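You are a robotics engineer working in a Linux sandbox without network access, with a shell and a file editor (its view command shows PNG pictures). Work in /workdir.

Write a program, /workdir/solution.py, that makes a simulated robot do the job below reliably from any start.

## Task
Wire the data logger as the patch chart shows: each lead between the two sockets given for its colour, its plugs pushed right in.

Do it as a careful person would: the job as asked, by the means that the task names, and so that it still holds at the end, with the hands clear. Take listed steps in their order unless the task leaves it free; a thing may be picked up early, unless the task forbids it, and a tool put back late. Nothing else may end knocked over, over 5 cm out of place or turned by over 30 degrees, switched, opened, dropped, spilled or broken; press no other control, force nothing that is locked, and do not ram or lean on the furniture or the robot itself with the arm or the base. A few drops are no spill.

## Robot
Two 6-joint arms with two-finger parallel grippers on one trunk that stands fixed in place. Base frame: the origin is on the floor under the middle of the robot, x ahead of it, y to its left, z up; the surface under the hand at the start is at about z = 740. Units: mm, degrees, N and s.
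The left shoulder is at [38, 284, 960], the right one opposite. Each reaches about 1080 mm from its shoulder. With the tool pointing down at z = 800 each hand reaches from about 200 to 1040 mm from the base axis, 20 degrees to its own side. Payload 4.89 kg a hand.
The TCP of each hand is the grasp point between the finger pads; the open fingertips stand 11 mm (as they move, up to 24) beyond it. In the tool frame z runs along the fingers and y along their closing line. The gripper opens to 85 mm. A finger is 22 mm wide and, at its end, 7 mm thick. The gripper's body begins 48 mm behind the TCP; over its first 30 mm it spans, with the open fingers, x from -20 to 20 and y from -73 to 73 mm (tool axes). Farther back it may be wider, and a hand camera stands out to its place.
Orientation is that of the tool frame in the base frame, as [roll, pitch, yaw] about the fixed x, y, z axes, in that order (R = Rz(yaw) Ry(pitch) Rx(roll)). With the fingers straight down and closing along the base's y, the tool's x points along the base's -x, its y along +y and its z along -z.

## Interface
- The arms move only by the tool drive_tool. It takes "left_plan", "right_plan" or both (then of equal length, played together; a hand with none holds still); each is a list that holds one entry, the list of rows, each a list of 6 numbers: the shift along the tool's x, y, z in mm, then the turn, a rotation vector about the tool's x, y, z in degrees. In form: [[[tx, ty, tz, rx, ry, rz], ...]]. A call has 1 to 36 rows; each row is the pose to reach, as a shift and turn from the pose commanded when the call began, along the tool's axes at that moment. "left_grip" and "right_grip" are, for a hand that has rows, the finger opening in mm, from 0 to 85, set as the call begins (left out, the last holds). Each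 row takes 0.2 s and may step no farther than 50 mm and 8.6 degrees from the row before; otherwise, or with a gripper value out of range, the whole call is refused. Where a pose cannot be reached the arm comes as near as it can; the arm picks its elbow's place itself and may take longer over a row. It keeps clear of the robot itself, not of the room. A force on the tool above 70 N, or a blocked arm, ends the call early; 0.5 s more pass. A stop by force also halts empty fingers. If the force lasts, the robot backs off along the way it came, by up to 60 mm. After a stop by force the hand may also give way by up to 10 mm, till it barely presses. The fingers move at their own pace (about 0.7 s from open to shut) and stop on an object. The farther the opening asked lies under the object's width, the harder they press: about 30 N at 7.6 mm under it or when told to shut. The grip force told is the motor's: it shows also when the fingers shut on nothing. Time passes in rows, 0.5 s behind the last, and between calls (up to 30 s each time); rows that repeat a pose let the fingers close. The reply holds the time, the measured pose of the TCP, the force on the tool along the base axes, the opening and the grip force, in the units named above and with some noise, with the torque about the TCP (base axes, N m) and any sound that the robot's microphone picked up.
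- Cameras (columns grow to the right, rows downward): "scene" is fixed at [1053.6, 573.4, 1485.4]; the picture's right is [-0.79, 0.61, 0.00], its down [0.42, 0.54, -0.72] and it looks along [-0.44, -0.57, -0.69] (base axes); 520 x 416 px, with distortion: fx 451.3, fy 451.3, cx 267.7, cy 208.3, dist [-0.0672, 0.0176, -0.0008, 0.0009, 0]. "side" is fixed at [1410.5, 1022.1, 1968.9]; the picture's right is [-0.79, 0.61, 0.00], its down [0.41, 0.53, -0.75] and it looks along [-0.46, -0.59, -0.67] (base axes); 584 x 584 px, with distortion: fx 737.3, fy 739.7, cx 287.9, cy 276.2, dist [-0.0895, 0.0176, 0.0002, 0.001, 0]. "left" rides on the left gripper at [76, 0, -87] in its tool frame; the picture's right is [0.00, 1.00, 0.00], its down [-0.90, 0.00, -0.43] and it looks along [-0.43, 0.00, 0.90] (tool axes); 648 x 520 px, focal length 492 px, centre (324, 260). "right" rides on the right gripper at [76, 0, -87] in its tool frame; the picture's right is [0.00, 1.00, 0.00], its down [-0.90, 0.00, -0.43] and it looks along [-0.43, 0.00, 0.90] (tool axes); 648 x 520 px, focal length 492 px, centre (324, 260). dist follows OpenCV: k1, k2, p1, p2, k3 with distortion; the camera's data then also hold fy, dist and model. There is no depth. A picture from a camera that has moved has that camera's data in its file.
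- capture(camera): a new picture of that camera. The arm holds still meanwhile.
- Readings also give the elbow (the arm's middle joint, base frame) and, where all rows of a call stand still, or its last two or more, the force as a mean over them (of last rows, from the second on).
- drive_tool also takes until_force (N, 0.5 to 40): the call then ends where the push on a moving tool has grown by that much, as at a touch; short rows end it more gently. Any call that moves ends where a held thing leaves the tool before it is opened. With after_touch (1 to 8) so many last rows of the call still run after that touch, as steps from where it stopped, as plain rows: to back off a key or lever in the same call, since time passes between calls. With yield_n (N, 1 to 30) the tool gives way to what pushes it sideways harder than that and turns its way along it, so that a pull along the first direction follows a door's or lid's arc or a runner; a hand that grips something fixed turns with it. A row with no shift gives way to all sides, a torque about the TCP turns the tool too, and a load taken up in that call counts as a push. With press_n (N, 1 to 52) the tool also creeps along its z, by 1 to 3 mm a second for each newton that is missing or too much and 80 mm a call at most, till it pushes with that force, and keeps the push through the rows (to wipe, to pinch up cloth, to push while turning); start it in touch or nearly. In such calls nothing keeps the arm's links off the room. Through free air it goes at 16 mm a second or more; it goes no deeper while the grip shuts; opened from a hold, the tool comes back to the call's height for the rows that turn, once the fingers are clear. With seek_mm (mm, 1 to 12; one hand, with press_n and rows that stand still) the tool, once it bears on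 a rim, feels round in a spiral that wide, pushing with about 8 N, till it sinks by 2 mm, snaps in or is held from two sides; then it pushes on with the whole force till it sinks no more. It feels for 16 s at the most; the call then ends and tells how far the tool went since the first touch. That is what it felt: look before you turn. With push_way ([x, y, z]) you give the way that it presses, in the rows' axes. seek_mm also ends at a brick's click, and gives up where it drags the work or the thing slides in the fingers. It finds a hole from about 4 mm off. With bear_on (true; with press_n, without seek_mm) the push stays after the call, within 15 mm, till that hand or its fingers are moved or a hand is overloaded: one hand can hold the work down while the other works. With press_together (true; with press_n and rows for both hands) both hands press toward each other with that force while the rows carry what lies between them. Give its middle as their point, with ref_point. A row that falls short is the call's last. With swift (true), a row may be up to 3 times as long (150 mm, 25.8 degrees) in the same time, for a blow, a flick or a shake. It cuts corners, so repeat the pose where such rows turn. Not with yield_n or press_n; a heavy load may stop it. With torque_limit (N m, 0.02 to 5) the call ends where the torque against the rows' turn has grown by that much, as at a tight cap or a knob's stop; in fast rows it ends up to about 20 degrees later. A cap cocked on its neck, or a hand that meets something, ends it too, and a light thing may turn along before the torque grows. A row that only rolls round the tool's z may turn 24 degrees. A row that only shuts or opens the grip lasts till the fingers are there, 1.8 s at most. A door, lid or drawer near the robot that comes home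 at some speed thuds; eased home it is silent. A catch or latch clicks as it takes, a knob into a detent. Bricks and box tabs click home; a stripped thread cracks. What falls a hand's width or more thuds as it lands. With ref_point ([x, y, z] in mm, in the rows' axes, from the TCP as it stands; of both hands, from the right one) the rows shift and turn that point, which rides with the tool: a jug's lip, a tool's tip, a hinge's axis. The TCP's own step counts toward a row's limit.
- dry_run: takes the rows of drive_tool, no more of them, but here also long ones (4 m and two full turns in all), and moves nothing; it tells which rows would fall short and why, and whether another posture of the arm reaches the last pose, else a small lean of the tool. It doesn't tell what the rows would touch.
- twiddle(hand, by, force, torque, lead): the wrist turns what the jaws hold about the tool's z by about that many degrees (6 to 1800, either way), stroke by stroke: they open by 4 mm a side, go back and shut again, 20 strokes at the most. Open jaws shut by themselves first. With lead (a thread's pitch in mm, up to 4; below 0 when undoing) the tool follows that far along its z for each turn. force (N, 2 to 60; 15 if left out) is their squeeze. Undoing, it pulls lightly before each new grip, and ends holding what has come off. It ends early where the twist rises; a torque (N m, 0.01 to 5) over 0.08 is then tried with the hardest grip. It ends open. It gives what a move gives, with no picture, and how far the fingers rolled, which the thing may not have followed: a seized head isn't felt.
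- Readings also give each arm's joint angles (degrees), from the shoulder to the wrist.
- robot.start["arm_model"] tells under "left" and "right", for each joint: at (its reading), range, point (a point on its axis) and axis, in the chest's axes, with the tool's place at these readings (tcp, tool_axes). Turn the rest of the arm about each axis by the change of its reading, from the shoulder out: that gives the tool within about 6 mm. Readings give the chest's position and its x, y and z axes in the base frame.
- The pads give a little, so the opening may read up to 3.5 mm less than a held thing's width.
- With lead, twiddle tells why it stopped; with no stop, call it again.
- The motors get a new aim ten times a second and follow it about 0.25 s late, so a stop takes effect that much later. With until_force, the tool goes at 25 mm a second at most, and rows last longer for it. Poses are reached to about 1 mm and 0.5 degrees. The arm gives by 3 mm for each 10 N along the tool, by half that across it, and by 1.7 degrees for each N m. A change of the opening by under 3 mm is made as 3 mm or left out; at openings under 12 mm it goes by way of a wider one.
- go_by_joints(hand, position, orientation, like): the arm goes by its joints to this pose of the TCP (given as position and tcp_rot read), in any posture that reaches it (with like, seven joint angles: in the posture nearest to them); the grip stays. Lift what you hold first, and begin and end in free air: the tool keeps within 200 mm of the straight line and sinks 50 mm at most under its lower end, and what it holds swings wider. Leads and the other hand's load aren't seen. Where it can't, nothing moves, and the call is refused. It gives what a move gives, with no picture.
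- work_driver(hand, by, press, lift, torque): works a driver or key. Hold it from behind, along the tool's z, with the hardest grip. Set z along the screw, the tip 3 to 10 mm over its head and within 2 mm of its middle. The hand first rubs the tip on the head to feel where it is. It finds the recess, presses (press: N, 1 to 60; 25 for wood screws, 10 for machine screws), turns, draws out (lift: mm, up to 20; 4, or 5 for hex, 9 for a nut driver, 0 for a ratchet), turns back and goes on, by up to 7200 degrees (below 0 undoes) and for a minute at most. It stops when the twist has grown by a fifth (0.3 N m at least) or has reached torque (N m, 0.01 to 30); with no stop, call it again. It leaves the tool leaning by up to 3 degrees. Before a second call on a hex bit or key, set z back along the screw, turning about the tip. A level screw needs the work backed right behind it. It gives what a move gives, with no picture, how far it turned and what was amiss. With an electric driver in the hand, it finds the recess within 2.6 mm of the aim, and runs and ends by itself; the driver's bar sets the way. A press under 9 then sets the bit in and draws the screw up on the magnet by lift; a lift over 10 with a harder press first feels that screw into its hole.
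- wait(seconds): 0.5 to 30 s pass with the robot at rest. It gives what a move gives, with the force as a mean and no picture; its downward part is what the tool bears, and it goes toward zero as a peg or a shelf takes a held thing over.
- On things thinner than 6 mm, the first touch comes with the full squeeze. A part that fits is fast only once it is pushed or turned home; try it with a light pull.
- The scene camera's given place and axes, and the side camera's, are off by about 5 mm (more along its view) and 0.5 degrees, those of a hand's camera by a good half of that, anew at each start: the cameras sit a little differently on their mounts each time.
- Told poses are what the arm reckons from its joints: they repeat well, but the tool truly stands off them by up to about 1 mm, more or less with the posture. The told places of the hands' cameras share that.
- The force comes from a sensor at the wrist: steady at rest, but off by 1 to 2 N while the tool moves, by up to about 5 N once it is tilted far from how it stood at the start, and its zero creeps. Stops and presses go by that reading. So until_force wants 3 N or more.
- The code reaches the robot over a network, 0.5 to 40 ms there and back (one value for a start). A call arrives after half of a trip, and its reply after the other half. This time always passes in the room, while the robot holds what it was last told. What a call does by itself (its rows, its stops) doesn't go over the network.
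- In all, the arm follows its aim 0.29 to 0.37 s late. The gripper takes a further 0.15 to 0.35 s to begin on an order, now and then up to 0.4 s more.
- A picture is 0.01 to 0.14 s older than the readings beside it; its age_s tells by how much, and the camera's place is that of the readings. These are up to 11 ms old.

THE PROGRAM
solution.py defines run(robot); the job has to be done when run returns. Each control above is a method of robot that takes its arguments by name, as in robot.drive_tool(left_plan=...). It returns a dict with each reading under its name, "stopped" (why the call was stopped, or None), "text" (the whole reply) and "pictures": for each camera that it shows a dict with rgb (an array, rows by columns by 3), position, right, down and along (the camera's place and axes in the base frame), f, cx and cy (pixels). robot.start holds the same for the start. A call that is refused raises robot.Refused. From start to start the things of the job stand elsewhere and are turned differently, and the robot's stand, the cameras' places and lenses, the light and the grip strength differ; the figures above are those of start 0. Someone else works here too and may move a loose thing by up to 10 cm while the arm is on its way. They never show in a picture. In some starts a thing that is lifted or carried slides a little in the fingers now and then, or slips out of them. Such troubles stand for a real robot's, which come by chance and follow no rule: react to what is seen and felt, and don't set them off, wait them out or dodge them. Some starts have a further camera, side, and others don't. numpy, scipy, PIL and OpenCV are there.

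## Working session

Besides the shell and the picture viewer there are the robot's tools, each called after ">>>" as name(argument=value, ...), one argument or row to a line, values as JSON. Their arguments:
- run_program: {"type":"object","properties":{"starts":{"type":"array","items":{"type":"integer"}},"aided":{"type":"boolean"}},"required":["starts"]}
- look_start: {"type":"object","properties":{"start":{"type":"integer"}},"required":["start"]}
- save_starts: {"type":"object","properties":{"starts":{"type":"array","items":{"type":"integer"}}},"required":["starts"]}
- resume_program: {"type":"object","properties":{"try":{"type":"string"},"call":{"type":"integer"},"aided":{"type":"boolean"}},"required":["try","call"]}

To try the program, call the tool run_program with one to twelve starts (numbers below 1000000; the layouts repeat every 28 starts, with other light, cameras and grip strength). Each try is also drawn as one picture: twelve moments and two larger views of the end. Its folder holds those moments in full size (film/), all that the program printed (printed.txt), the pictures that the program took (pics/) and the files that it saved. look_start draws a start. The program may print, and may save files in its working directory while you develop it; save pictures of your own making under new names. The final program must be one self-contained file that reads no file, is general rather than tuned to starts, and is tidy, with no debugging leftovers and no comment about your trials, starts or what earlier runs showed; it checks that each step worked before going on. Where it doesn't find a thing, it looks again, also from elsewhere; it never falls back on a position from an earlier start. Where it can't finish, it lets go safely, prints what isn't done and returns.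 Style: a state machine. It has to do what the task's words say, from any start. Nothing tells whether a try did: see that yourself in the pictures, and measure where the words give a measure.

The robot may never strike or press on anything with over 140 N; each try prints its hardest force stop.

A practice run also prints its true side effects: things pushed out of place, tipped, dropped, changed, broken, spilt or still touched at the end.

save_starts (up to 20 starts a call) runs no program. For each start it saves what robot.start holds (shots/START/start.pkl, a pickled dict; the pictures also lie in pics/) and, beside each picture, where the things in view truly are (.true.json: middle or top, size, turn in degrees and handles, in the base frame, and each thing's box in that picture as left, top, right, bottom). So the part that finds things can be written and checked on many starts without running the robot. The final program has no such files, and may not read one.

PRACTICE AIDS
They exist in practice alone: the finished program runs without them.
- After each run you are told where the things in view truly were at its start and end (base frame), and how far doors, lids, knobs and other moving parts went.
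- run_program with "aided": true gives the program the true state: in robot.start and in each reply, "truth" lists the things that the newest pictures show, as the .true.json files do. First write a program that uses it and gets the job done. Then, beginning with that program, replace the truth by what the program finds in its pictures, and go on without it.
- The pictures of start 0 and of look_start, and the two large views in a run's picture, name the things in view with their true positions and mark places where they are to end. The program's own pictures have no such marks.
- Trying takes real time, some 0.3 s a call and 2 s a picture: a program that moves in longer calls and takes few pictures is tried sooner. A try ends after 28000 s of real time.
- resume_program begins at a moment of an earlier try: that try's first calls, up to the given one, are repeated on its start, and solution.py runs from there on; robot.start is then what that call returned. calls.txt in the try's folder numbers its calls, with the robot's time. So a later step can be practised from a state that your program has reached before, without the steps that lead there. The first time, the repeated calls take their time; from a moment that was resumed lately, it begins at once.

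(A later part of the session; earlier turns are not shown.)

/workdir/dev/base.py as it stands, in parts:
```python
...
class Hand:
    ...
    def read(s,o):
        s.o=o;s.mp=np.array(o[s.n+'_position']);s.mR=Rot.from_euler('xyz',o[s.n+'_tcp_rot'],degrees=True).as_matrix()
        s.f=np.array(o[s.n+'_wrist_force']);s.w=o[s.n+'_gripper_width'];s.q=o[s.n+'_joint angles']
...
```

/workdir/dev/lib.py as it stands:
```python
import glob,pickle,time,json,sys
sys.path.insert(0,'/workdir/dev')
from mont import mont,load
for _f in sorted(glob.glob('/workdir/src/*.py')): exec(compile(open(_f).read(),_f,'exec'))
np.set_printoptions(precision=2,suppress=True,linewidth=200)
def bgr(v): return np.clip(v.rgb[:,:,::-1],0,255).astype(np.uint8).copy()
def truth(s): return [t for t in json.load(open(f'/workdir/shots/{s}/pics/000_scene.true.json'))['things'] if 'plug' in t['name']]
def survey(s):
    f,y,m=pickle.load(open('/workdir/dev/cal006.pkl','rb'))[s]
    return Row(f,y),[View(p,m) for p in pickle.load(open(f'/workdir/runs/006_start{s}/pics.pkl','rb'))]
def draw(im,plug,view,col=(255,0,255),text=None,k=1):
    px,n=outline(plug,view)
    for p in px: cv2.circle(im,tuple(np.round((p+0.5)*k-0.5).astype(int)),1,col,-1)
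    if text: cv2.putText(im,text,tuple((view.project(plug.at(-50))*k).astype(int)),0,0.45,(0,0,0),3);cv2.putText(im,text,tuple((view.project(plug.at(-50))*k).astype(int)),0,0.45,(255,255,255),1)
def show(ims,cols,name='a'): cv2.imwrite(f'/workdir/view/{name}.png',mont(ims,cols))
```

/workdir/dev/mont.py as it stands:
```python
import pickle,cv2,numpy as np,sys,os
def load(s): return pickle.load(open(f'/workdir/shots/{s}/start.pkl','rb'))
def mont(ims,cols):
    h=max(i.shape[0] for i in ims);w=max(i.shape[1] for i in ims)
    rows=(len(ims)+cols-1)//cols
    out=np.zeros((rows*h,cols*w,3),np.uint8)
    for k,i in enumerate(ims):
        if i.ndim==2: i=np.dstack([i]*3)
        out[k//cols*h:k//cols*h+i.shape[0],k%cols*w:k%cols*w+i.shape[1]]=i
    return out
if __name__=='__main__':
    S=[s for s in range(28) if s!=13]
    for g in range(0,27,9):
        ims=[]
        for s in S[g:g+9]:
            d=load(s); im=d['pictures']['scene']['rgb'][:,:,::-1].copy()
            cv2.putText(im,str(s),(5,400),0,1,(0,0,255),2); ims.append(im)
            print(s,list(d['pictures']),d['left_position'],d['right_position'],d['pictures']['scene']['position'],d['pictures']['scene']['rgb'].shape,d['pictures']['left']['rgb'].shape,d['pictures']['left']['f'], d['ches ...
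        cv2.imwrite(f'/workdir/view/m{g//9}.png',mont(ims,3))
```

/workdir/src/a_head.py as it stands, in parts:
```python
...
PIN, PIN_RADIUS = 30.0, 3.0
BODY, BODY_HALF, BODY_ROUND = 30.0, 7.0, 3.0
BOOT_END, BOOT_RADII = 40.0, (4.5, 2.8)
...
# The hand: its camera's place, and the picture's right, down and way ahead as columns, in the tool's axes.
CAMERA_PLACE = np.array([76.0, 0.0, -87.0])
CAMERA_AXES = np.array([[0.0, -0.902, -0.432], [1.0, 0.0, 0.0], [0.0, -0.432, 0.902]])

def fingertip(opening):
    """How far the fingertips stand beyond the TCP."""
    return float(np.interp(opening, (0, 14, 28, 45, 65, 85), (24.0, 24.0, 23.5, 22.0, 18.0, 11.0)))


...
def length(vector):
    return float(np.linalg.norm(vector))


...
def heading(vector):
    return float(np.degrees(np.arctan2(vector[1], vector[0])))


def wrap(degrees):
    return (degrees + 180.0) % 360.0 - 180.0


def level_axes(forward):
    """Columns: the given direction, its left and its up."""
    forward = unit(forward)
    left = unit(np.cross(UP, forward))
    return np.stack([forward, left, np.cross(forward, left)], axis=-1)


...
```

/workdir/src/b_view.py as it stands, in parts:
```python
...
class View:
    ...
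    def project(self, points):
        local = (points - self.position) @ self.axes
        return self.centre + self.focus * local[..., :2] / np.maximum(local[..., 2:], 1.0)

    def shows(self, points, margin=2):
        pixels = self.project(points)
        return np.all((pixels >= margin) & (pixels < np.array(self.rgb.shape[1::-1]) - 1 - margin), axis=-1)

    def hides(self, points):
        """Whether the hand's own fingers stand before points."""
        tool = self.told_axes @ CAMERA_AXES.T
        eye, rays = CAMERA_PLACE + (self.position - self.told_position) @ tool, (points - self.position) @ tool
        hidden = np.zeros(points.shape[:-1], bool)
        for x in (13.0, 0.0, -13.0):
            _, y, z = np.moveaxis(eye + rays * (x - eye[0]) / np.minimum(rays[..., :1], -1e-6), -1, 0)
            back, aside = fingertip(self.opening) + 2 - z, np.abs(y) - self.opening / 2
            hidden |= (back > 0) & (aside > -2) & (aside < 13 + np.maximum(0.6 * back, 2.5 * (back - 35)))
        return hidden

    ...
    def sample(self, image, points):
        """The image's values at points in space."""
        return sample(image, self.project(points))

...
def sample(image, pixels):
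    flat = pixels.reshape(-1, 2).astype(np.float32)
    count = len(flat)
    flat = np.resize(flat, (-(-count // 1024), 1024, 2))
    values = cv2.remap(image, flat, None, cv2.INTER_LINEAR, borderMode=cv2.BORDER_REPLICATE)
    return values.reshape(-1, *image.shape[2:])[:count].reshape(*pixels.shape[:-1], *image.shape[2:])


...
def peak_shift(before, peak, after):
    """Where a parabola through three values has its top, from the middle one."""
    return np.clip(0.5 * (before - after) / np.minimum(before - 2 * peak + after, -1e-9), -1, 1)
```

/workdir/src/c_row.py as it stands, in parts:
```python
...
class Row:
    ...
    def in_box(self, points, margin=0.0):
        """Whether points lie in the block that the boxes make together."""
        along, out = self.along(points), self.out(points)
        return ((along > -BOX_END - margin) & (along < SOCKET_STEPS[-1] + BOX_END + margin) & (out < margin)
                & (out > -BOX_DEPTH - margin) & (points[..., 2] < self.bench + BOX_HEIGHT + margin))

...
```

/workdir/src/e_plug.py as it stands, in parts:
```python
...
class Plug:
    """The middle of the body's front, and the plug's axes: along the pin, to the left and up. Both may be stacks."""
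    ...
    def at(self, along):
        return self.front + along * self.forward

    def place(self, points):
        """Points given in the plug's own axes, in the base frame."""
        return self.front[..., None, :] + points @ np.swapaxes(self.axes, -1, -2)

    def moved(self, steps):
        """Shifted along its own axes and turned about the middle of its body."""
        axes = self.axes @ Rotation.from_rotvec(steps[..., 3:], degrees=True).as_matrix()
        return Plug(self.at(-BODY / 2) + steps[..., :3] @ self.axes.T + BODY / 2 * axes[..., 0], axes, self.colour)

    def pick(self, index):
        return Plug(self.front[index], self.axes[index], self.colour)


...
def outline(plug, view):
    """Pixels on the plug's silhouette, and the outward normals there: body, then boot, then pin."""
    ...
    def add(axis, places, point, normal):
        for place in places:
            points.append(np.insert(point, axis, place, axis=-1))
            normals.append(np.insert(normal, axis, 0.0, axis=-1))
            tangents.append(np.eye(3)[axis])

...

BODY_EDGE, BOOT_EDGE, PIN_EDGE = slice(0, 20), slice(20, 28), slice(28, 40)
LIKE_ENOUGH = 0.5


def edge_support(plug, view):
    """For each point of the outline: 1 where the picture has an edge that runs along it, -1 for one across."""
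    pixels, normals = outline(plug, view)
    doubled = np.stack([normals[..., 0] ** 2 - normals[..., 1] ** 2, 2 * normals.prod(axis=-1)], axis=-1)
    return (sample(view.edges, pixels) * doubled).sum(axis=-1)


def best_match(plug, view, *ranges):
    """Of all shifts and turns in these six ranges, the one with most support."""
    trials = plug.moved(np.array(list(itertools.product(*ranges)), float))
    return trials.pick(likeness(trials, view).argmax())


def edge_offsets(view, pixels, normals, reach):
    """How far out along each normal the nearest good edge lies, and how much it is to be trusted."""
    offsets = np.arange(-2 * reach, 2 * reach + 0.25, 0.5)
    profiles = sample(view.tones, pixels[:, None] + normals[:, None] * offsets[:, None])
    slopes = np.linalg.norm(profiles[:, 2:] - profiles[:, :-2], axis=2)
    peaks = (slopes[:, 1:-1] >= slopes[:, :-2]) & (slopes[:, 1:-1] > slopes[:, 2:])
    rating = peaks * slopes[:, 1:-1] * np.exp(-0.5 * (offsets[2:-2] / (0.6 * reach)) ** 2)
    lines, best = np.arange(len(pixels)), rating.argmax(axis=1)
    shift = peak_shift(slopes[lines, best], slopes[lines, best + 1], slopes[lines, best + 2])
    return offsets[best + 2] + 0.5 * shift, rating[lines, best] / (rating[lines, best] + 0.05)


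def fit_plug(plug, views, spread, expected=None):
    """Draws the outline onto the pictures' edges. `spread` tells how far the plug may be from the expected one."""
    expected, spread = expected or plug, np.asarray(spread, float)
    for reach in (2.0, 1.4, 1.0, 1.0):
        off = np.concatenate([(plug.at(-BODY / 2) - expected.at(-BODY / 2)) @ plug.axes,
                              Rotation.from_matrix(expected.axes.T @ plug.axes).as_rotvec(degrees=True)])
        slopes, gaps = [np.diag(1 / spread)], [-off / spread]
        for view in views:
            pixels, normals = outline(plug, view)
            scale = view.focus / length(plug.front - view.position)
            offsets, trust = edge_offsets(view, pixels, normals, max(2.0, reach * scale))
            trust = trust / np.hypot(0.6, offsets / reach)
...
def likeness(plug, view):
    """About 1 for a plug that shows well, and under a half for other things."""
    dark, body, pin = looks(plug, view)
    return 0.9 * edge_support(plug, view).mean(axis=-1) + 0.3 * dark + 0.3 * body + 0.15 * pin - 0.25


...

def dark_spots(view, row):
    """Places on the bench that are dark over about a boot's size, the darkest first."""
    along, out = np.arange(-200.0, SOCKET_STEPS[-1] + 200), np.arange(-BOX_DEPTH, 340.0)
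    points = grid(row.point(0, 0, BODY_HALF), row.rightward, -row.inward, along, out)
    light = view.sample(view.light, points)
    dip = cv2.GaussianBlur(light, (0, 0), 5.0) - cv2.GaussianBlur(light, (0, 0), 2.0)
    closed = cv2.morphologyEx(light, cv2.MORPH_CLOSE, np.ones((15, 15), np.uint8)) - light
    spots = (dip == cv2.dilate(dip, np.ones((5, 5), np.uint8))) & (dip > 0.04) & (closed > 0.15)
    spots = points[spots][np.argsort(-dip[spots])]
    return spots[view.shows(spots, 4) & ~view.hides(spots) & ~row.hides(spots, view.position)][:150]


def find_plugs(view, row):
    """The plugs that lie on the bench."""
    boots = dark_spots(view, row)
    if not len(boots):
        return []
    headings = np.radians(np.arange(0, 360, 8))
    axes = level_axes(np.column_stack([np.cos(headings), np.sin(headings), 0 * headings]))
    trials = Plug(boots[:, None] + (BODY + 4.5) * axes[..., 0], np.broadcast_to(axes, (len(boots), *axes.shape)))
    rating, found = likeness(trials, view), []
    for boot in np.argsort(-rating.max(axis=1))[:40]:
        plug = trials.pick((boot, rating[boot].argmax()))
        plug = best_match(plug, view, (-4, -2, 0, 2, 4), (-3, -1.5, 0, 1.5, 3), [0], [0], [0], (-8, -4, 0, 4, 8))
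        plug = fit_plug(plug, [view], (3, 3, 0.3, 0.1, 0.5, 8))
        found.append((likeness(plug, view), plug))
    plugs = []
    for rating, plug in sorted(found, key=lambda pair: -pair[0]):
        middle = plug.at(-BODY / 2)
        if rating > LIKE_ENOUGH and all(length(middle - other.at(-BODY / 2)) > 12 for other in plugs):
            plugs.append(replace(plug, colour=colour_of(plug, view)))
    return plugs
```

View /workdir/view/a.png

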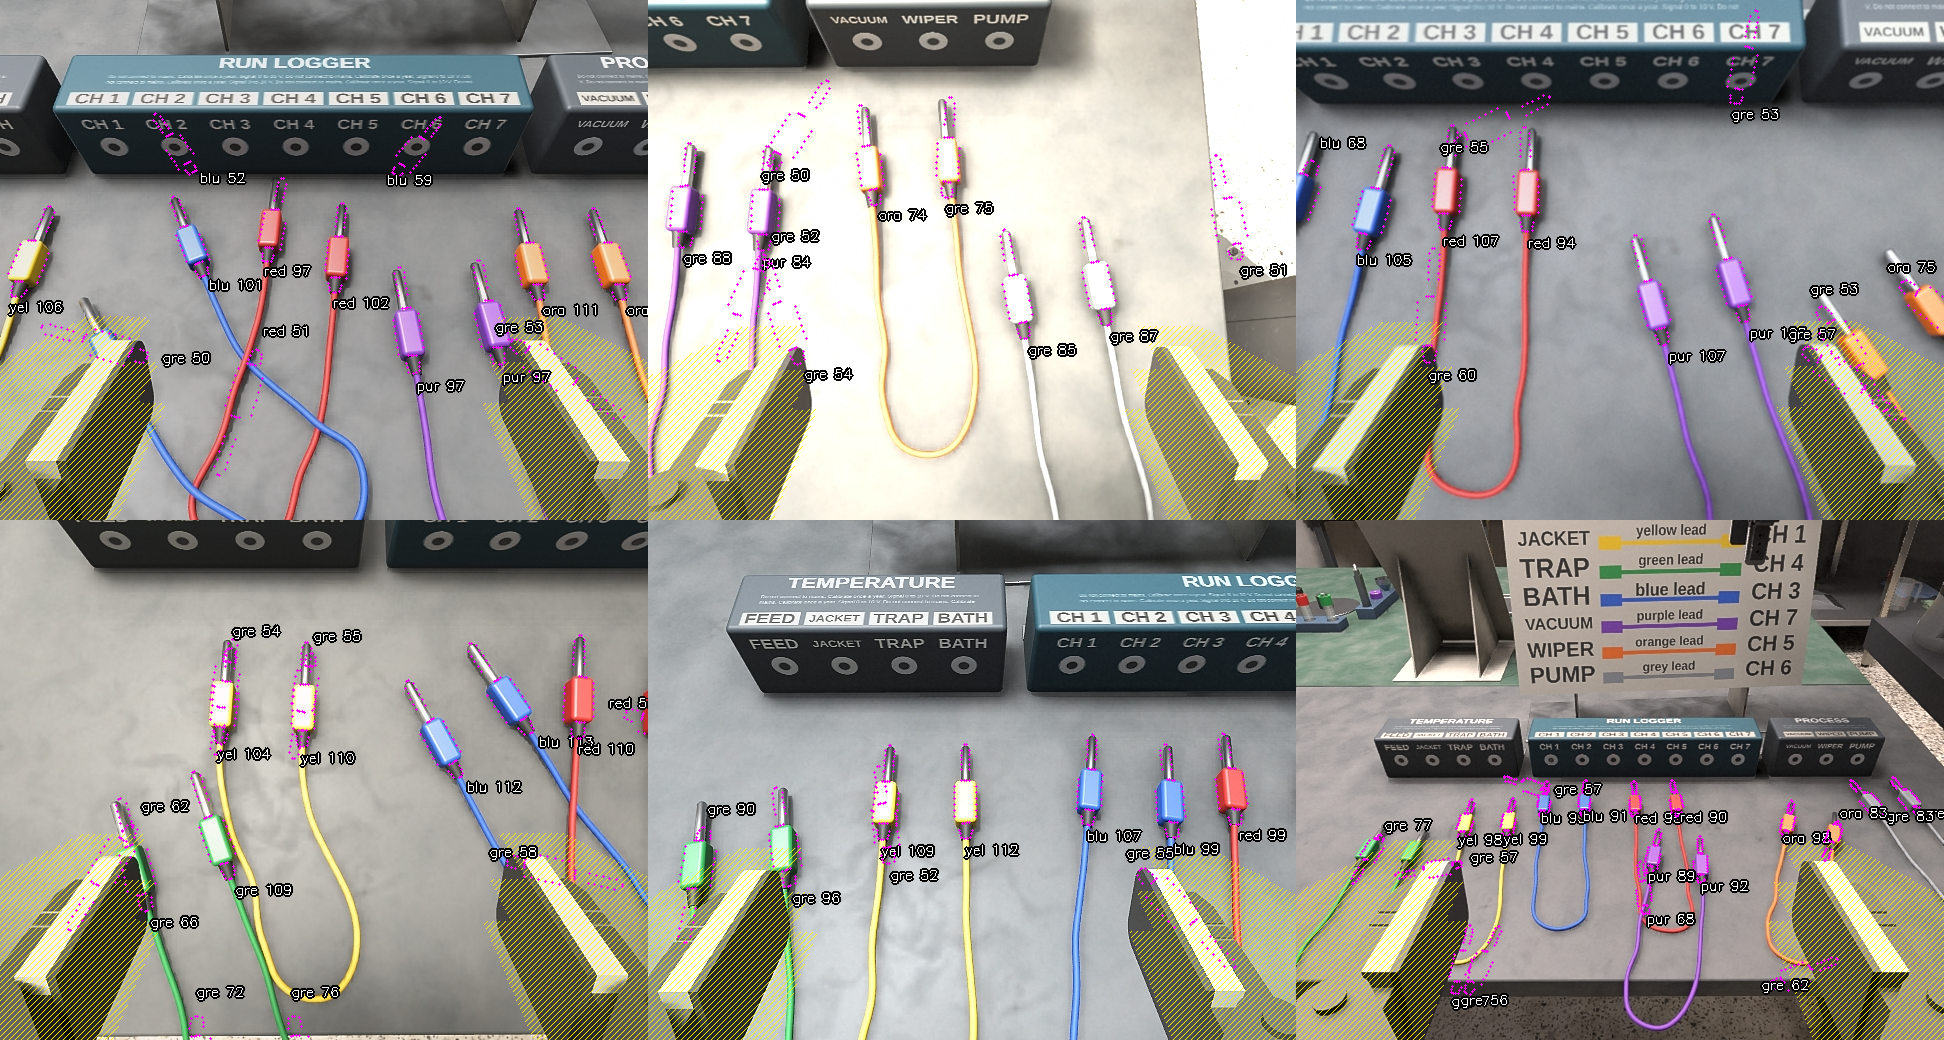

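```bash
cd /workdir; python3 - <<'E'
s=open('src/e_plug.py').read()
s=s.replace('''    rating, found = likeness(trials, view), []
''','''    rating, found = likeness(trials, view) * in_sight(trials, view, row), []
''')
s=s.replace("found.append((likeness(plug, view), plug))","found.append((likeness(plug, view) * in_sight(plug, view, row), plug))")
s=s.replace('''def find_plugs''','''def in_sight(plug, view, row):
    """Whether the body and the boot show in the picture, with the pin outside the boxes."""
    points = plug.place(np.array([(8.0, 0, 0), (-BODY / 2, 0, 0), (3 - BOOT_END, 0, 0)]))
    free = view.shows(points, 4) & ~view.hides(points) & ~row.hides(points, view.position)
    return free.all(axis=-1) & ~row.in_box(plug.at(PIN), -4.0)


def find_plugs''')
s=s.replace("LIKE_ENOUGH = 0.5","LIKE_ENOUGH = 0.6")
s=s.replace('''length(middle - other.at(-BODY / 2)) > 12''','''length(middle - other.at(-BODY / 2)) > 13''')
open('src/e_plug.py','w').write(s)
s=open('src/b_view.py').read()
s=s.replace("for x in (13.0, 0.0, -13.0):","for x in np.linspace(-12, 12, 7):").replace("fingertip(self.opening) + 2 - z","fingertip(self.opening) - z").replace("(aside > -2)","(aside > -1)")
open('src/b_view.py','w').write(s)
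s=open('src/a_head.py').read()
s=s.replace("[76.0, 0.0, -87.0]","[76.5, 0.0, -86.8]").replace("[[0.0, -0.902, -0.432], [1.0, 0.0, 0.0], [0.0, -0.432, 0.902]]","[[0.0, -0.903, -0.43], [1.0, 0.0, 0.0], [0.0, -0.43, 0.903]]")
open('src/a_head.py','w').write(s)
E
cd dev; cat > t_plug3.py <<'E'
from lib import *
D=[]
for s in (4,7,20,26,8,1,17,22):
    row,V=survey(s);G=[]
    for t in truth(s):
        a=np.radians(t['yaw']);f=np.array([-np.sin(a),np.cos(a),0]);G.append(Plug(np.array(t['centre'])+5*f,level_axes(f),t['name'].split()[0]))
    F=[find_plugs(v,row) for v in V]
    ex=sorted([p for p in F[4] if all(length(p.front-g.front)>15 for g in G) and likeness(p,V[4])>0.7]+[p for p in F[5] if all(length(p.front-g.front)>15 for g in G) and likeness(p,V[5])>0.7],key=lambda p:-p.front[0]);E=[]
    for p in ex:
        if all(length(p.front-g.front)>25 for g in E):E.append(p)
    print(s,'extra',len(E))
    G+=[replace(p,colour=c) for p,c in zip(E,('orange','orange','grey','grey'))]
    for i in range(2,8):
        v=V[i];used=set()
        for p in F[i]:
            k=np.argmin([length(p.front-g.front) for g in G]);g=G[k];d=(p.front-g.front)@g.axes;dy=wrap(heading(p.forward)-heading(g.forward))
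            if length(d)<8 and abs(dy)<20:
                used.add(k);D.append((s,i,p,g,float(likeness(p,v)),d,dy))
                if p.colour!=g.colour or length(d[:2])>2.5 or abs(dy)>4 or likeness(p,v)<0.75:print('  ',s,i,g.colour,p.colour,d,'%.1f %.2f'%(dy,likeness(p,v)))
            else: print('  false',s,i,p.colour,v.project(p.front),'%.2f'%likeness(p,v),d,'%.0f'%dy)
        for k,g in enumerate(G):
            if k not in used and in_sight(g,v,row):print('  missed',s,i,g.colour,v.project(g.front),'%.2f'%likeness(g,v))
print(len(D),np.std([d[5] for d in D],0),np.std([d[6] for d in D]))
pickle.dump([(s,i,p.front,p.axes,g.colour) for s,i,p,g,*_ in D],open('plugs006.pkl','wb'))
E
python3 t_plug3.py
```

```text
4 extra 4
  false 4 2 grey [125.64 313.27] 0.61 [-19.62   0.36   0.63] 173
   4 3 purple purple [ 0.72 -0.88  0.61] -4.3 0.97
   4 3 red red [-0.01 -3.47  0.53] -4.5 0.97
  false 4 4 grey [ 15.   203.22] 0.67 [  8.81 -18.09   0.65] 84
   4 5 purple purple [ 0.55 -0.44  0.61] 8.5 0.91
   4 6 red red [-0.09 -3.16  0.63] -4.5 1.02
7 extra 4
   7 2 yellow yellow [ 0.37 -3.5   0.07] -1.1 1.06
   7 2 red red [-0.97 -4.26  0.07] -0.2 1.06
   7 2 red red [-0.01 -4.01  0.13] -0.2 1.03
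   7 2 blue blue [ 2.87 -3.26  0.12] 0.5 1.01
   7 2 yellow yellow [ 0.81 -4.    0.09] 0.1 1.01
   7 2 blue blue [ 2.37 -3.81  0.11] 0.6 1.01
   7 2 green green [-1.24 -4.02  0.05] -0.2 0.99
   7 2 green green [-0.38 -3.53  0.13] 5.9 0.91
   7 3 yellow yellow [ 0.89 -4.07  0.1 ] 0.6 1.07
   7 3 purple purple [-0.88 -3.8   0.09] 0.2 1.03
   7 3 purple purple [-0.67 -3.7   0.07] -1.5 1.01
   7 3 red red [-0.92 -6.38  0.13] -3.6 0.96
   7 3 red red [-0.38 -3.06  0.13] 2.8 0.94
   7 4 purple purple [-0.47 -4.04  0.06] 0.4 0.96
   7 4 purple purple [-0.29 -3.49  0.08] 0.2 0.96
   7 5 purple purple [-0.67 -3.39  0.11] 0.5 1.01
   7 5 purple purple [-0.5  -2.89  0.16] 2.8 0.95
   7 6 purple purple [-1.07 -3.65  0.11] 0.4 1.07
   7 6 blue blue [ 2.25 -6.38  0.14] -3.8 1.06
   7 6 red red [-0.74 -3.56  0.09] 0.1 1.05
   7 6 purple purple [-0.71 -3.51  0.09] 1.7 1.03
   7 6 red red [-1.24 -3.72  0.08] 0.1 1.03
   7 7 yellow yellow [ 0.73 -3.78  0.06] 0.7 1.10
   7 7 red red [-0.68 -3.29  0.12] 0.7 1.07
   7 7 blue blue [ 2.53 -3.43  0.11] 0.4 1.05
   7 7 green green [-1.32 -3.4   0.08] 0.3 1.05
   7 7 blue blue [ 2.17 -3.67  0.1 ] 0.6 1.04
   7 7 red red [-1.17 -2.91  0.13] 2.1 1.02
   7 7 green green [-1.97 -5.72  0.15] -5.1 1.01
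   7 7 yellow yellow [ 0.09 -2.85  0.13] 3.7 1.00
  false 7 7 blue [263.02 422.47] 0.65 [-137.43   -9.25    0.14] 2
20 extra 4
   20 2 red red [-0.33 -1.95 -0.43] -5.0 0.80
   20 2 yellow grey [ 0.91 -2.98 -0.48] 3.2 0.79
   20 2 yellow grey [ 1.24  0.63 -0.4 ] 10.0 0.74
  false 20 2 grey [160.49 304.79] 0.61 [ 51.52 -15.38  -0.43] -5
   20 3 blue grey [-0.05 -1.61 -0.45] 6.7 0.80
   20 3 orange orange [ 0.18  0.5  -0.02] -6.9 0.78
   20 3 purple purple [-0.29 -2.01 -0.51] -0.3 0.74
   20 4 purple grey [-1.4  -3.5  -0.36] 4.3 0.84
   20 4 red grey [-1.04 -3.43 -0.45] 5.9 0.84
   20 5 purple grey [ 0.05 -3.38 -0.45] 3.8 0.88
   20 5 purple purple [-0.48 -3.07 -0.42] 3.0 0.84
   20 5 orange grey [-0.12 -1.56  0.05] -10.0 0.75
   20 5 orange orange [ 0.31 -0.33  0.03] 0.6 0.74
   20 6 red red [-0.08 -2.84 -0.48] -0.9 0.86
   20 6 purple grey [-0.14 -0.38 -0.48] -3.8 0.85
   20 6 blue blue [-0.13 -0.85 -0.43] 4.1 0.83
   20 6 orange orange [-0.5   0.07  0.03] -5.8 0.74
   20 6 orange orange [-0.59  1.33  0.06] -4.1 0.68
   20 7 yellow grey [ 0.57 -5.03 -0.44] -1.6 0.79
  false 20 7 grey [160.81 227.43] 0.60 [ 54.99 -13.96  -0.42] -12
26 extra 4
   26 4 purple purple [1.2  4.07 0.32] 3.6 0.91
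  false 26 5 grey [623.04 180.35] 0.62 [ -35.39 -111.4    -0.01] -89
   26 6 red red [0.   3.37 0.32] 4.9 0.94
8 extra 4
   8 2 yellow yellow [-0.44  4.54  0.46] 0.7 1.12
   8 2 yellow yellow [-0.89  4.7   0.46] 0.8 1.09
   8 2 blue blue [-1.62  3.95  0.42] 0.6 1.07
   8 2 red red [-1.3   5.27  0.41] 2.8 0.99
   8 2 blue blue [-1.22  5.46  0.47] 3.2 0.99
   8 3 purple purple [0.57 3.88 0.45] 0.7 1.08
   8 3 yellow yellow [-0.4   3.74  0.48] 0.3 1.08
   8 3 red red [-1.13  3.9   0.42] 0.4 1.06
   8 3 purple purple [0.85 5.07 0.43] 2.2 1.05
   8 3 red red [-1.02  4.26  0.39] -0.2 1.02
   8 3 blue blue [-1.2   3.57  0.45] 0.4 1.02
   8 3 blue blue [-1.11  4.2   0.44] 0.3 1.01
   8 4 purple purple [0.75 4.63 0.43] 0.6 1.00
   8 4 red red [-1.14  2.72  0.42] 3.8 1.00
   8 4 red red [-0.9   5.35  0.48] 8.6 0.99
   8 4 purple purple [-0.44  4.07  0.39] 0.7 0.99
   8 5 purple purple [0.78 4.75 0.46] 0.4 1.03
   8 5 purple purple [-0.12  3.4   0.45] 2.2 1.00
   8 5 red red [-1.39  2.78  0.46] 3.7 0.97
  false 8 5 orange [221.09 397.29] 0.60 [-75.19   5.5   -0.12] -2
   8 6 purple purple [-0.24  4.01  0.45] 0.7 1.10
   8 6 red red [-1.34  3.86  0.41] 0.1 1.07
   8 6 purple purple [0.62 5.05 0.44] 1.8 1.06
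   8 6 blue blue [-1.79  3.51  0.45] 0.5 1.06
   8 6 red red [-1.51  4.14  0.44] 0.0 1.04
   8 6 blue blue [-1.3   2.48  0.44] 4.4 1.01
   8 6 yellow grey [-1.36  1.43  0.55] 5.8 0.94
   8 7 yellow yellow [-0.38  4.12  0.41] 0.8 1.14
   8 7 yellow yellow [-0.81  4.08  0.44] 0.8 1.10
   8 7 blue blue [-1.61  3.84  0.43] 0.7 1.09
   8 7 green green [-0.16  4.46  0.45] 0.2 1.08
   8 7 green green [-0.23  4.39  0.45] 0.1 1.07
   8 7 red red [-1.23  5.76  0.48] 2.3 1.06
   8 7 blue blue [-1.15  5.33  0.44] 3.0 1.03
1 extra 4
   1 4 purple purple [ 0.37  2.24 -0.07] 9.5 0.95
   1 4 red red [-0.33 -2.36 -0.16] 4.5 0.86
17 extra 4
   17 2 yellow yellow [-0.13 -3.6   0.14] -0.4 1.09
   17 2 red red [ 0.3  -3.04  0.11] 0.4 1.05
   17 2 blue blue [ 0.26 -3.77  0.14] -0.7 1.04
   17 2 green green [-0.29 -2.82  0.12] -0.1 1.03
   17 2 yellow yellow [-0.02 -2.54  0.14] -0.1 1.03
   17 2 blue blue [ 0.18 -2.78  0.08] -0.5 1.02
   17 3 purple purple [ 0.17 -2.69  0.14] 0.1 1.09
   17 3 yellow yellow [ 0.35 -3.33  0.11] -1.1 1.05
   17 3 red red [ 0.82 -3.09  0.08] 0.7 1.03
   17 3 red red [ 1.51 -3.21  0.12] 0.5 1.02
   17 3 blue blue [ 0.82 -3.27  0.1 ] -0.9 0.98
   17 3 blue blue [ 0.76 -2.44  0.09] -0.6 0.97
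   17 3 purple purple [ 0.92 -3.02  0.19] -3.5 0.93
   17 4 red red [ 1.35 -2.59  0.15] 2.0 0.97
   17 4 red red [ 0.42 -3.91  0.1 ] 2.0 0.94
   17 4 grey grey [ 0.52 -2.32 -0.02] -5.3 0.90
  false 17 4 grey [107.93 181.58] 0.67 [ 32.29 -25.37   0.19] 70
   17 5 red red [ 0.65 -2.46  0.17] 0.6 1.07
   17 5 purple purple [-0.06 -4.08  0.19] -8.7 0.99
  false 17 5 grey [ 69.09 308.49] 0.61 [-12.27  -0.56   0.19] 170
   17 6 purple purple [ 0.04 -3.63  0.16] -1.8 1.10
   17 6 red red [ 0.74 -3.    0.13] 0.6 1.10
   17 6 purple purple [ 0.63 -2.51  0.14] 0.3 1.08
   17 6 yellow yellow [ 0.23 -3.52  0.1 ] -1.3 1.07
   17 6 red red [ 0.22 -2.95  0.14] 0.7 1.05
   17 6 blue blue [ 0.15 -3.43  0.17] -0.3 1.02
  false 17 6 red [311.96 349.62] 0.65 [-53.22   4.63   0.19] 13
   17 7 yellow yellow [ 0.12 -3.38  0.13] -0.5 1.12
   17 7 blue blue [ 0.33 -3.6   0.16] -0.7 1.08
   17 7 blue blue [ 0.06 -2.54  0.13] -0.6 1.08
22 extra 3
   22 2 yellow yellow [0.61 4.85 0.45] 0.2 1.13
   22 2 red red [0.74 3.9  0.41] -0.6 1.06
   22 2 blue blue [0.27 4.71 0.45] 0.6 1.04
   22 2 blue blue [0.47 4.96 0.49] 0.5 1.02
   22 2 green green [1.87 4.44 0.43] -0.3 0.99
   22 2 green green [1.46 5.22 0.5 ] 5.0 0.95
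   22 2 yellow grey [0.53 6.83 0.42] -4.4 0.76
   22 3 red red [-0.29  4.13  0.44] -0.5 1.06
   22 3 purple purple [0.11 5.03 0.45] 0.0 1.05
   22 3 purple purple [0.29 5.07 0.46] 0.3 1.03
   22 3 red red [0.4  4.31 0.4 ] -0.6 1.02
   22 3 yellow yellow [0.24 5.86 0.5 ] 3.4 1.02
   22 3 blue blue [0.3  4.42 0.43] 1.9 0.98
   22 3 blue blue [-0.52  4.39  0.39] 2.4 0.97
  false 22 3 grey [124.4  193.93] 0.62 [ 34.36 -18.51   0.52] 67
   22 4 red red [0.34 4.4  0.42] -0.6 1.03
   22 4 purple purple [0.28 5.18 0.44] 0.3 0.97
   22 4 purple purple [0.24 6.01 0.46] 1.9 0.94
   22 4 red red [0.95 5.87 0.5 ] 3.9 0.93
  false 22 4 grey [ 84.84 200.24] 0.62 [ 34.12 -20.13   0.51] 66
   22 5 orange orange [-0.   -2.05  0.07] -5.3 1.10
   22 5 purple purple [0.36 5.07 0.46] 0.1 1.05
   22 5 orange orange [-0.19 -3.05  0.02] -8.2 1.05
   22 5 purple purple [0.14 5.14 0.43] 0.3 1.00
   22 5 red red [-0.42  3.19  0.46] 2.7 0.96
   22 6 purple purple [0.55 5.08 0.47] 0.0 1.10
   22 6 red red [0.12 4.44 0.45] -0.3 1.09
   22 6 blue blue [-0.35  5.42  0.48] 0.1 1.08
   22 6 purple purple [0.38 5.38 0.44] 0.7 1.05
   22 6 red red [0.34 4.61 0.42] -0.3 1.05
   22 6 blue blue [0.45 5.51 0.47] 0.1 1.05
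  false 22 6 grey [145.94 363.46] 0.84 [-29.26  -0.11   0.48] -178
  missed 22 6 yellow [150.42 315.  ] 0.89
   22 7 yellow yellow [0.17 5.15 0.46] 0.4 1.18
   22 7 yellow yellow [0.23 4.74 0.45] 0.1 1.13
   22 7 blue blue [0.11 5.01 0.45] 0.4 1.11
   22 7 blue blue [-0.5   4.93  0.45] 0.4 1.09
   22 7 red red [0.09 4.14 0.45] -0.7 1.08
   22 7 green green [0.67 3.72 0.45] -1.6 1.02
   22 7 green green [1.37 3.38 0.48] -1.9 1.02
321 [0.65 2.77 0.29] 2.3728304538474623
```

```bash
cd /workdir/dev; cat > fixcal.py <<'E'
from lib import *
C=pickle.load(open('cal006.pkl','rb'))
for s,dx in {4:-0.6,7:-3.8,20:-2.5,26:1.7,8:4.3,1:0,17:-3.2,22:4.7}.items():
    f,y,m=C[s];m=m.copy();f=f.copy();m[0]+=dx;f[0]-=dx;C[s]=(f,y,m)
pickle.dump(C,open('cal006.pkl','wb'))
E
python3 fixcal.py; cat > t_plug3.py <<'E'
from lib import *
import os
D=[];ims=[];bad=[]
GT=pickle.load(open('gt006.pkl','rb')) if os.path.exists('gt006.pkl') else {}
def crop(v,p,text):
    c=v.project(p.at(-5)).astype(int);im=cv2.resize(bgr(v),None,fx=2,fy=2,interpolation=cv2.INTER_CUBIC)
    draw(im,p,v,k=2,col=(255,0,255));im=cv2.copyMakeBorder(im,400,400,400,400,0);im=im[c[1]*2+220:c[1]*2+580,c[0]*2+300:c[0]*2+500].copy()
    cv2.putText(im,text,(2,14),0,0.45,(0,0,0),3);cv2.putText(im,text,(2,14),0,0.45,(0,255,255),1);return im
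n=dict(colour=0,pose=0,false=0,missed=0)
for s in (4,7,20,26,8,1,17,22):
    row,V=survey(s);G=[]
    for t in truth(s):
        a=np.radians(t['yaw']);f=np.array([-np.sin(a),np.cos(a),0]);G.append(Plug(np.array(t['centre'])+5*f,level_axes(f),t['name'].split()[0]))
    F=[find_plugs(v,row) for v in V]
    ex=sorted([(float(likeness(p,V[i])),i,k) for i in (3,4,5,6) for k,p in enumerate(F[i]) if all(length(p.front-g.front)>35 for g in G)],reverse=True);E=[]
    for l,i,k in ex:
        if all(length(F[i][k].front-g.front)>35 for g in E) and len(E)<4 and l>0.7:E.append(F[i][k])
    E.sort(key=lambda p:-p.front[0])
    G+=[replace(p,colour=c) for p,c in zip(E,('orange','orange','grey','grey'))]
    for i in range(2,8):
        v=V[i];used=set()
        for p in F[i]:
            k=np.argmin([length(p.front-g.front) for g in G]);g=G[k];d=(p.front-g.front)@g.axes;dy=wrap(heading(p.forward)-heading(g.forward));l=float(likeness(p,v))
            if length(d)<8 and abs(dy)<20:
                used.add(k);D.append((s,i,p,g,l,d,dy))
                if p.colour!=g.colour:n['colour']+=1;ims.append(crop(v,p,f'{s} {i} {g.colour}>{p.colour}'))
                elif abs(dy)>4.5 or abs(d[1])>3:n['pose']+=1;ims.append(crop(v,p,f'{s} {i} {dy:.0f} {d[1]:.1f} {l:.2f}'))
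            else: n['false']+=1;ims.append(crop(v,p,f'{s} {i} F {p.colour} {l:.2f}'))
        for k,g in enumerate(G):
            if k not in used and in_sight(g,v,row):n['missed']+=1;ims.append(crop(v,g,f'{s} {i} missed'))
print(n,len(D),np.std([d[5] for d in D],0),np.std([d[6] for d in D]),np.percentile([d[4] for d in D],[1,5,20,50]))
pickle.dump([(s,i,p.front,p.axes,g.colour) for s,i,p,g,*_ in D],open('plugs006.pkl','wb'))
if ims:show(ims[:36],9)
E
python3 t_plug3.py
```

```text
{'colour': 10, 'pose': 17, 'false': 12, 'missed': 0} 322 [0.44 0.94 0.29] 2.318925638011696 [0.74 0.8  0.95 1.03]
```

View /workdir/view/a.png

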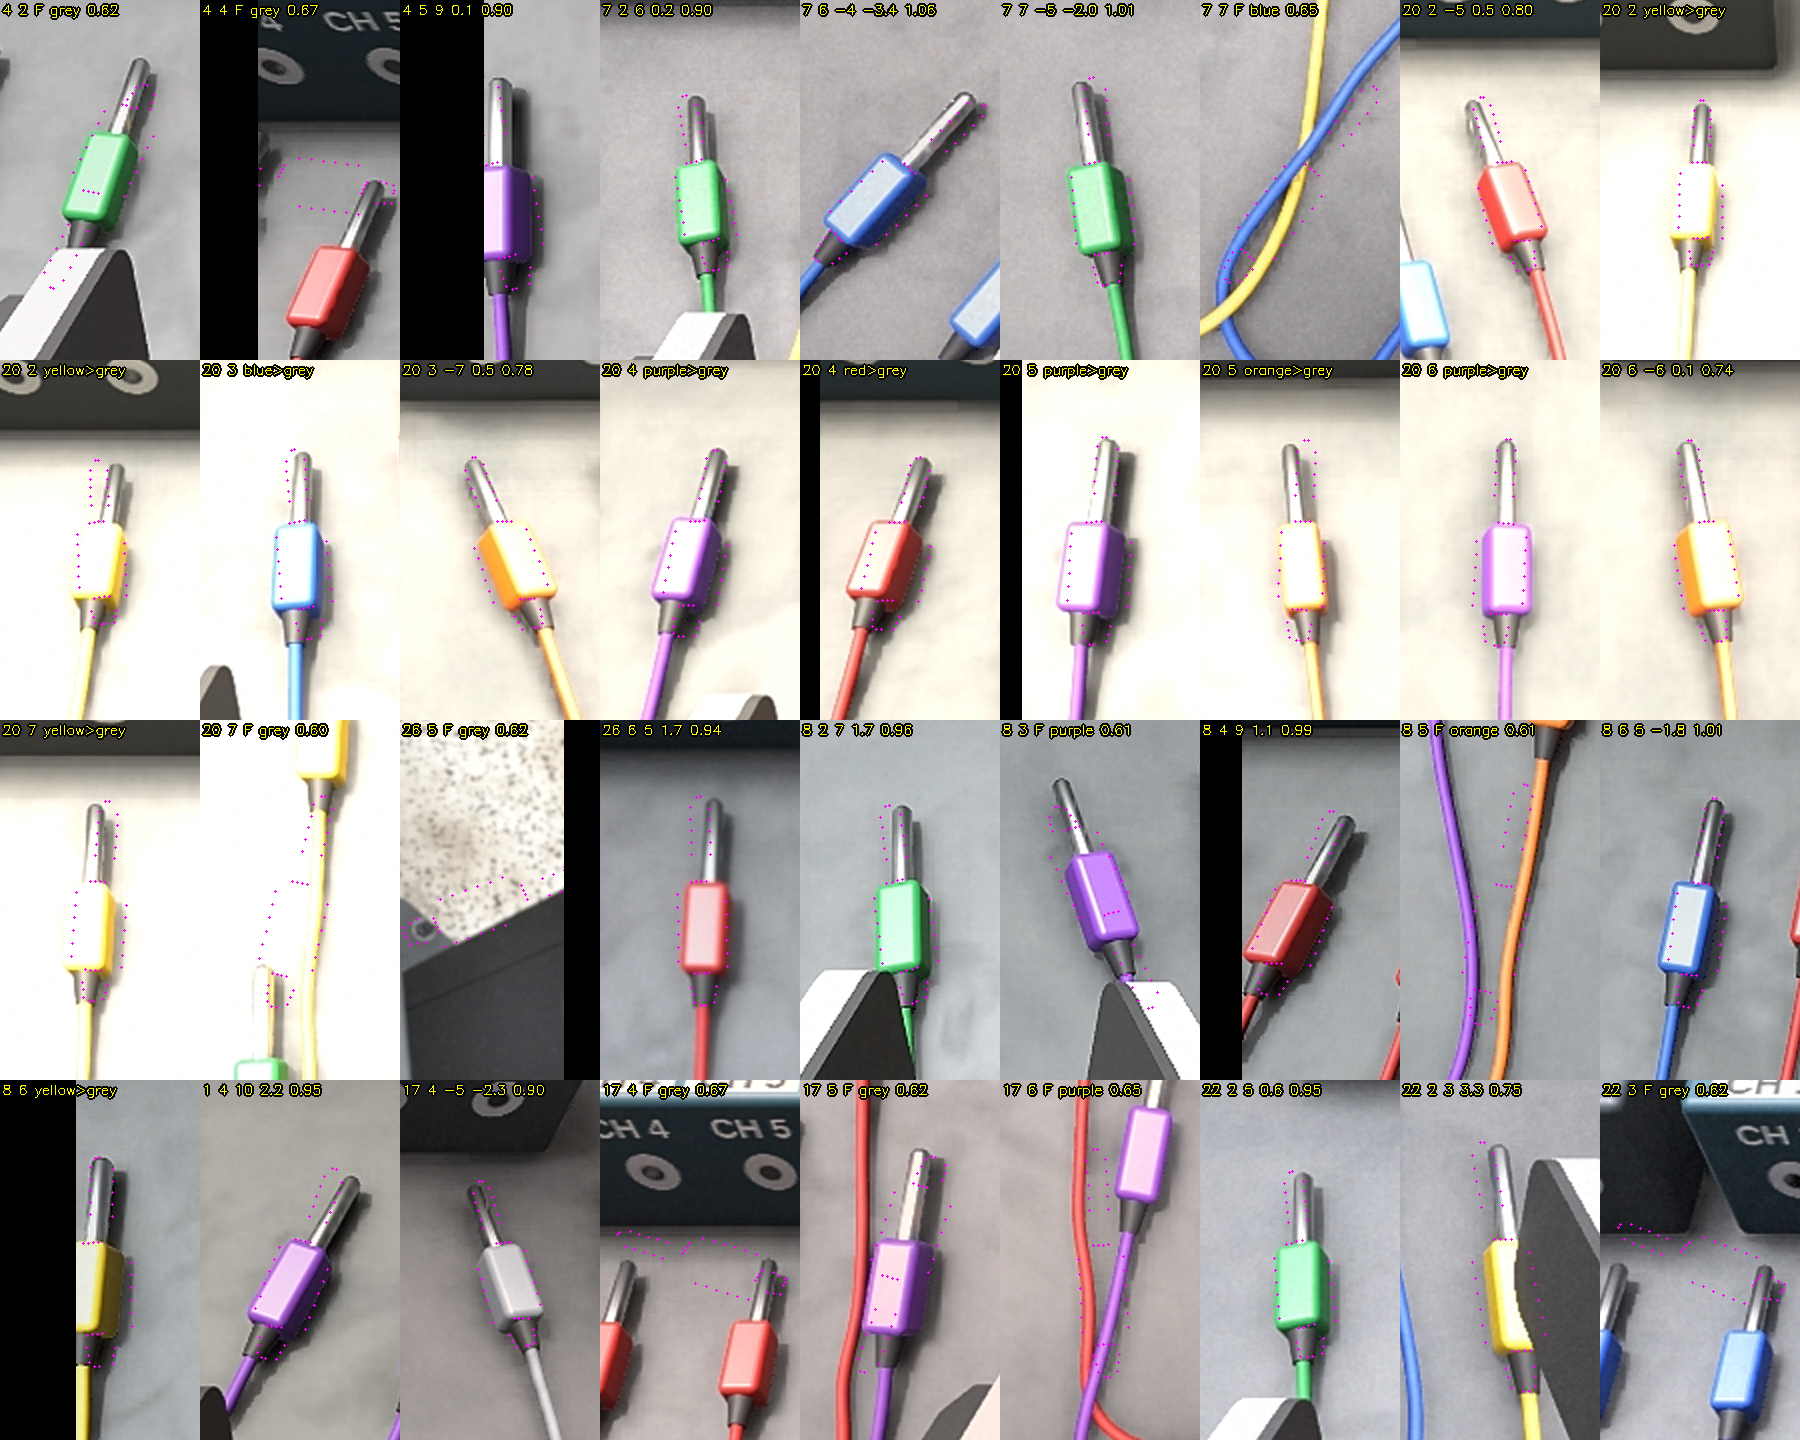

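```bash
cd /workdir; python3 - <<'E'
s=open('src/e_plug.py').read()
a=s.index('BODY_EDGE, BOOT_EDGE')
s=s[:a]+'''BODY_EDGE, BOOT_EDGE, PIN_EDGE = slice(0, 20), slice(20, 28), slice(28, 40)
LIKE_ENOUGH = 0.62


def likeness(plug, view):
    """About 1 for a plug that shows well: edges along the outline, a body that stands out, a dark boot, a bare pin."""
    pixels, normals = outline(plug, view)
    doubled = np.stack([normals[..., 0] ** 2 - normals[..., 1] ** 2, 2 * normals.prod(axis=-1)], axis=-1)
    edges = (sample(view.edges, pixels) * doubled).sum(axis=-1).mean(axis=-1)

    step = 1.3 * normals * view.focus / np.linalg.norm(plug.front - view.position, axis=-1)[..., None, None]
    inside, outside = (pixels - step)[..., BODY_EDGE, :], (pixels + step)[..., BODY_EDGE, :]
    coloured = (sample(view.vivid, inside) - 0.5 * sample(view.vivid, outside)).mean(axis=-1)
    body = plug.place(np.array([(x, y, 5.5) for x in (-4, -11, -19, -26) for y in (-4.0, 0, 4.0)]))
    lighter = np.clip((sample(view.light, inside) - sample(view.light, outside)) / 0.15, -1, 1).mean(axis=-1)
    grey = 0.5 * lighter + (0.5 * view.sample(view.stuff, body) - view.sample(view.vivid, body)).mean(axis=-1)

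    boot = plug.place(np.array([(-34, 0, 3), (-36, 0, 2.5), (-38, 0, 2.5)]))
    contrast = np.median(view.sample(view.light, body), axis=-1) - np.median(view.sample(view.light, boot), axis=-1)
    dark = np.clip(contrast / 0.45, 0, 1) * np.clip(1.5 - view.sample(view.vivid, boot).min(axis=-1), 0, 1)
    painted = view.sample(view.vivid, plug.place(np.array([(x, 0, 1.5) for x in (9, 14, 19, 24)]))).mean(axis=-1)
    return 0.7 * edges + 0.5 * np.maximum(coloured, grey) + 0.2 * dark - 0.15 * painted


def best_match(plug, view, *ranges):
    """Of all shifts and turns in these six ranges, the likest."""
    trials = plug.moved(np.array(list(itertools.product(*ranges)), float))
    return trials.pick(likeness(trials, view).argmax())


def colour_of(plug, view):
    """Judged where the body and the cord are neither shining nor too bright for the camera."""
    pixels, normals = outline(plug, view)
    scale = view.focus / length(plug.front - view.position)
    rim = pixels[BODY_EDGE, None] - normals[BODY_EDGE, None] * (scale * np.array([[0.3], [1.0], [1.8], [2.6]]))
    if np.mean(sample(view.vivid, rim).max(axis=1) > 0.5) < 0.5:
        return "grey"
    cord = view.project(plug.place(np.array([(x, y, 1.0) for x in (-42, -44, -46) for y in (-1, 0, 1)])))
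    pixels = np.concatenate([rim.reshape(-1, 2), cord])
    hue, saturation, _ = cv2.cvtColor(sample(view.balanced, pixels)[None], cv2.COLOR_RGB2HSV)[0].T
    weights = saturation ** 2 * np.where(sample(view.rgb, pixels).max(axis=1) < 246, 1.0, 0.05)
    return max(HUES, key=lambda name: (weights * np.exp(-0.5 * (wrap(hue - HUES[name]) / 12) ** 2)).sum())


def edge_offsets(view, colour, pixels, normals, reach):
    """How far out along each normal the plug's edge lies, and how far that can be trusted."""
    offsets = np.arange(-2 * reach, 2 * reach + 0.25, 0.5)
    profiles = sample(view.balanced, pixels[:, None] + normals[:, None] * offsets[:, None])
    steps = (profiles[:, 2:] - profiles[:, :-2]) / (profiles.max(axis=(1, 2), keepdims=True) + 30)
    tint = np.full(3, 1 / 3) if colour == "grey" else np.cos(np.radians(HUES[colour] - np.array([0, 120, 240])))
    slopes = np.concatenate([-steps[BODY_EDGE] @ tint, steps[BOOT_EDGE].mean(axis=2),
                             np.abs(steps[PIN_EDGE].mean(axis=2))])
    peaks = (slopes[:, 1:-1] >= slopes[:, :-2]) & (slopes[:, 1:-1] > np.maximum(slopes[:, 2:], 0))
    rating = peaks * slopes[:, 1:-1] * np.exp(-0.5 * (offsets[2:-2] / (0.7 * reach)) ** 2)
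    lines, best = np.arange(len(pixels)), rating.argmax(axis=1)
    shift = peak_shift(slopes[lines, best], slopes[lines, best + 1], slopes[lines, best + 2])
    trust = rating[lines, best] / (rating[lines, best] + 0.03)
    trust[PIN_EDGE.start:-2] *= 0.4
    return offsets[best + 2] + 0.5 * shift, trust


def fit_plug(plug, views, spread, expected=None):
    """Draws the outline onto the pictures' edges. `spread` tells how far the plug may be from the expected one."""
    expected, spread = expected or plug, np.asarray(spread, float)
    for reach in (2.5, 1.8, 1.2, 1.0):
        off = np.concatenate([(plug.at(-BODY / 2) - expected.at(-BODY / 2)) @ plug.axes,
                              Rotation.from_matrix(expected.axes.T @ plug.axes).as_rotvec(degrees=True)])
        slopes, gaps = [np.diag(1 / spread)], [-off / spread]
        for view in views:
            pixels, normals = outline(plug, view)
            scale = view.focus / length(plug.front - view.position)
            offsets, trust = edge_offsets(view, plug.colour, pixels, normals, max(2.0, reach * scale))
            trust = trust / np.hypot(0.5, offsets / reach ** 2)
            change = ((outline(plug.moved(0.1 * np.eye(6)), view)[0] - pixels) * normals).sum(axis=-1).T / 0.1
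            slopes.append(change * trust[:, None])
            gaps.append(offsets * trust)
        plug = plug.moved(np.linalg.lstsq(np.concatenate(slopes), np.concatenate(gaps), rcond=None)[0])
    return plug


'''+s[s.index('def dark_spots'):]
s=s.replace("plug = fit_plug(plug, [view], (3, 3, 0.3, 0.1, 0.5, 8))","plug = fit_plug(replace(plug, colour=colour_of(plug, view)), [view], (3, 3, 0.3, 0.1, 0.5, 8))")
open('src/e_plug.py','w').write(s)
E
cd dev; python3 t_plug3.py
```

```text
{'colour': 0, 'pose': 10, 'false': 8, 'missed': 2} 317 [0.4  0.77 0.29] 1.4293760226117793 [0.68 0.81 1.04 1.1 ]
```

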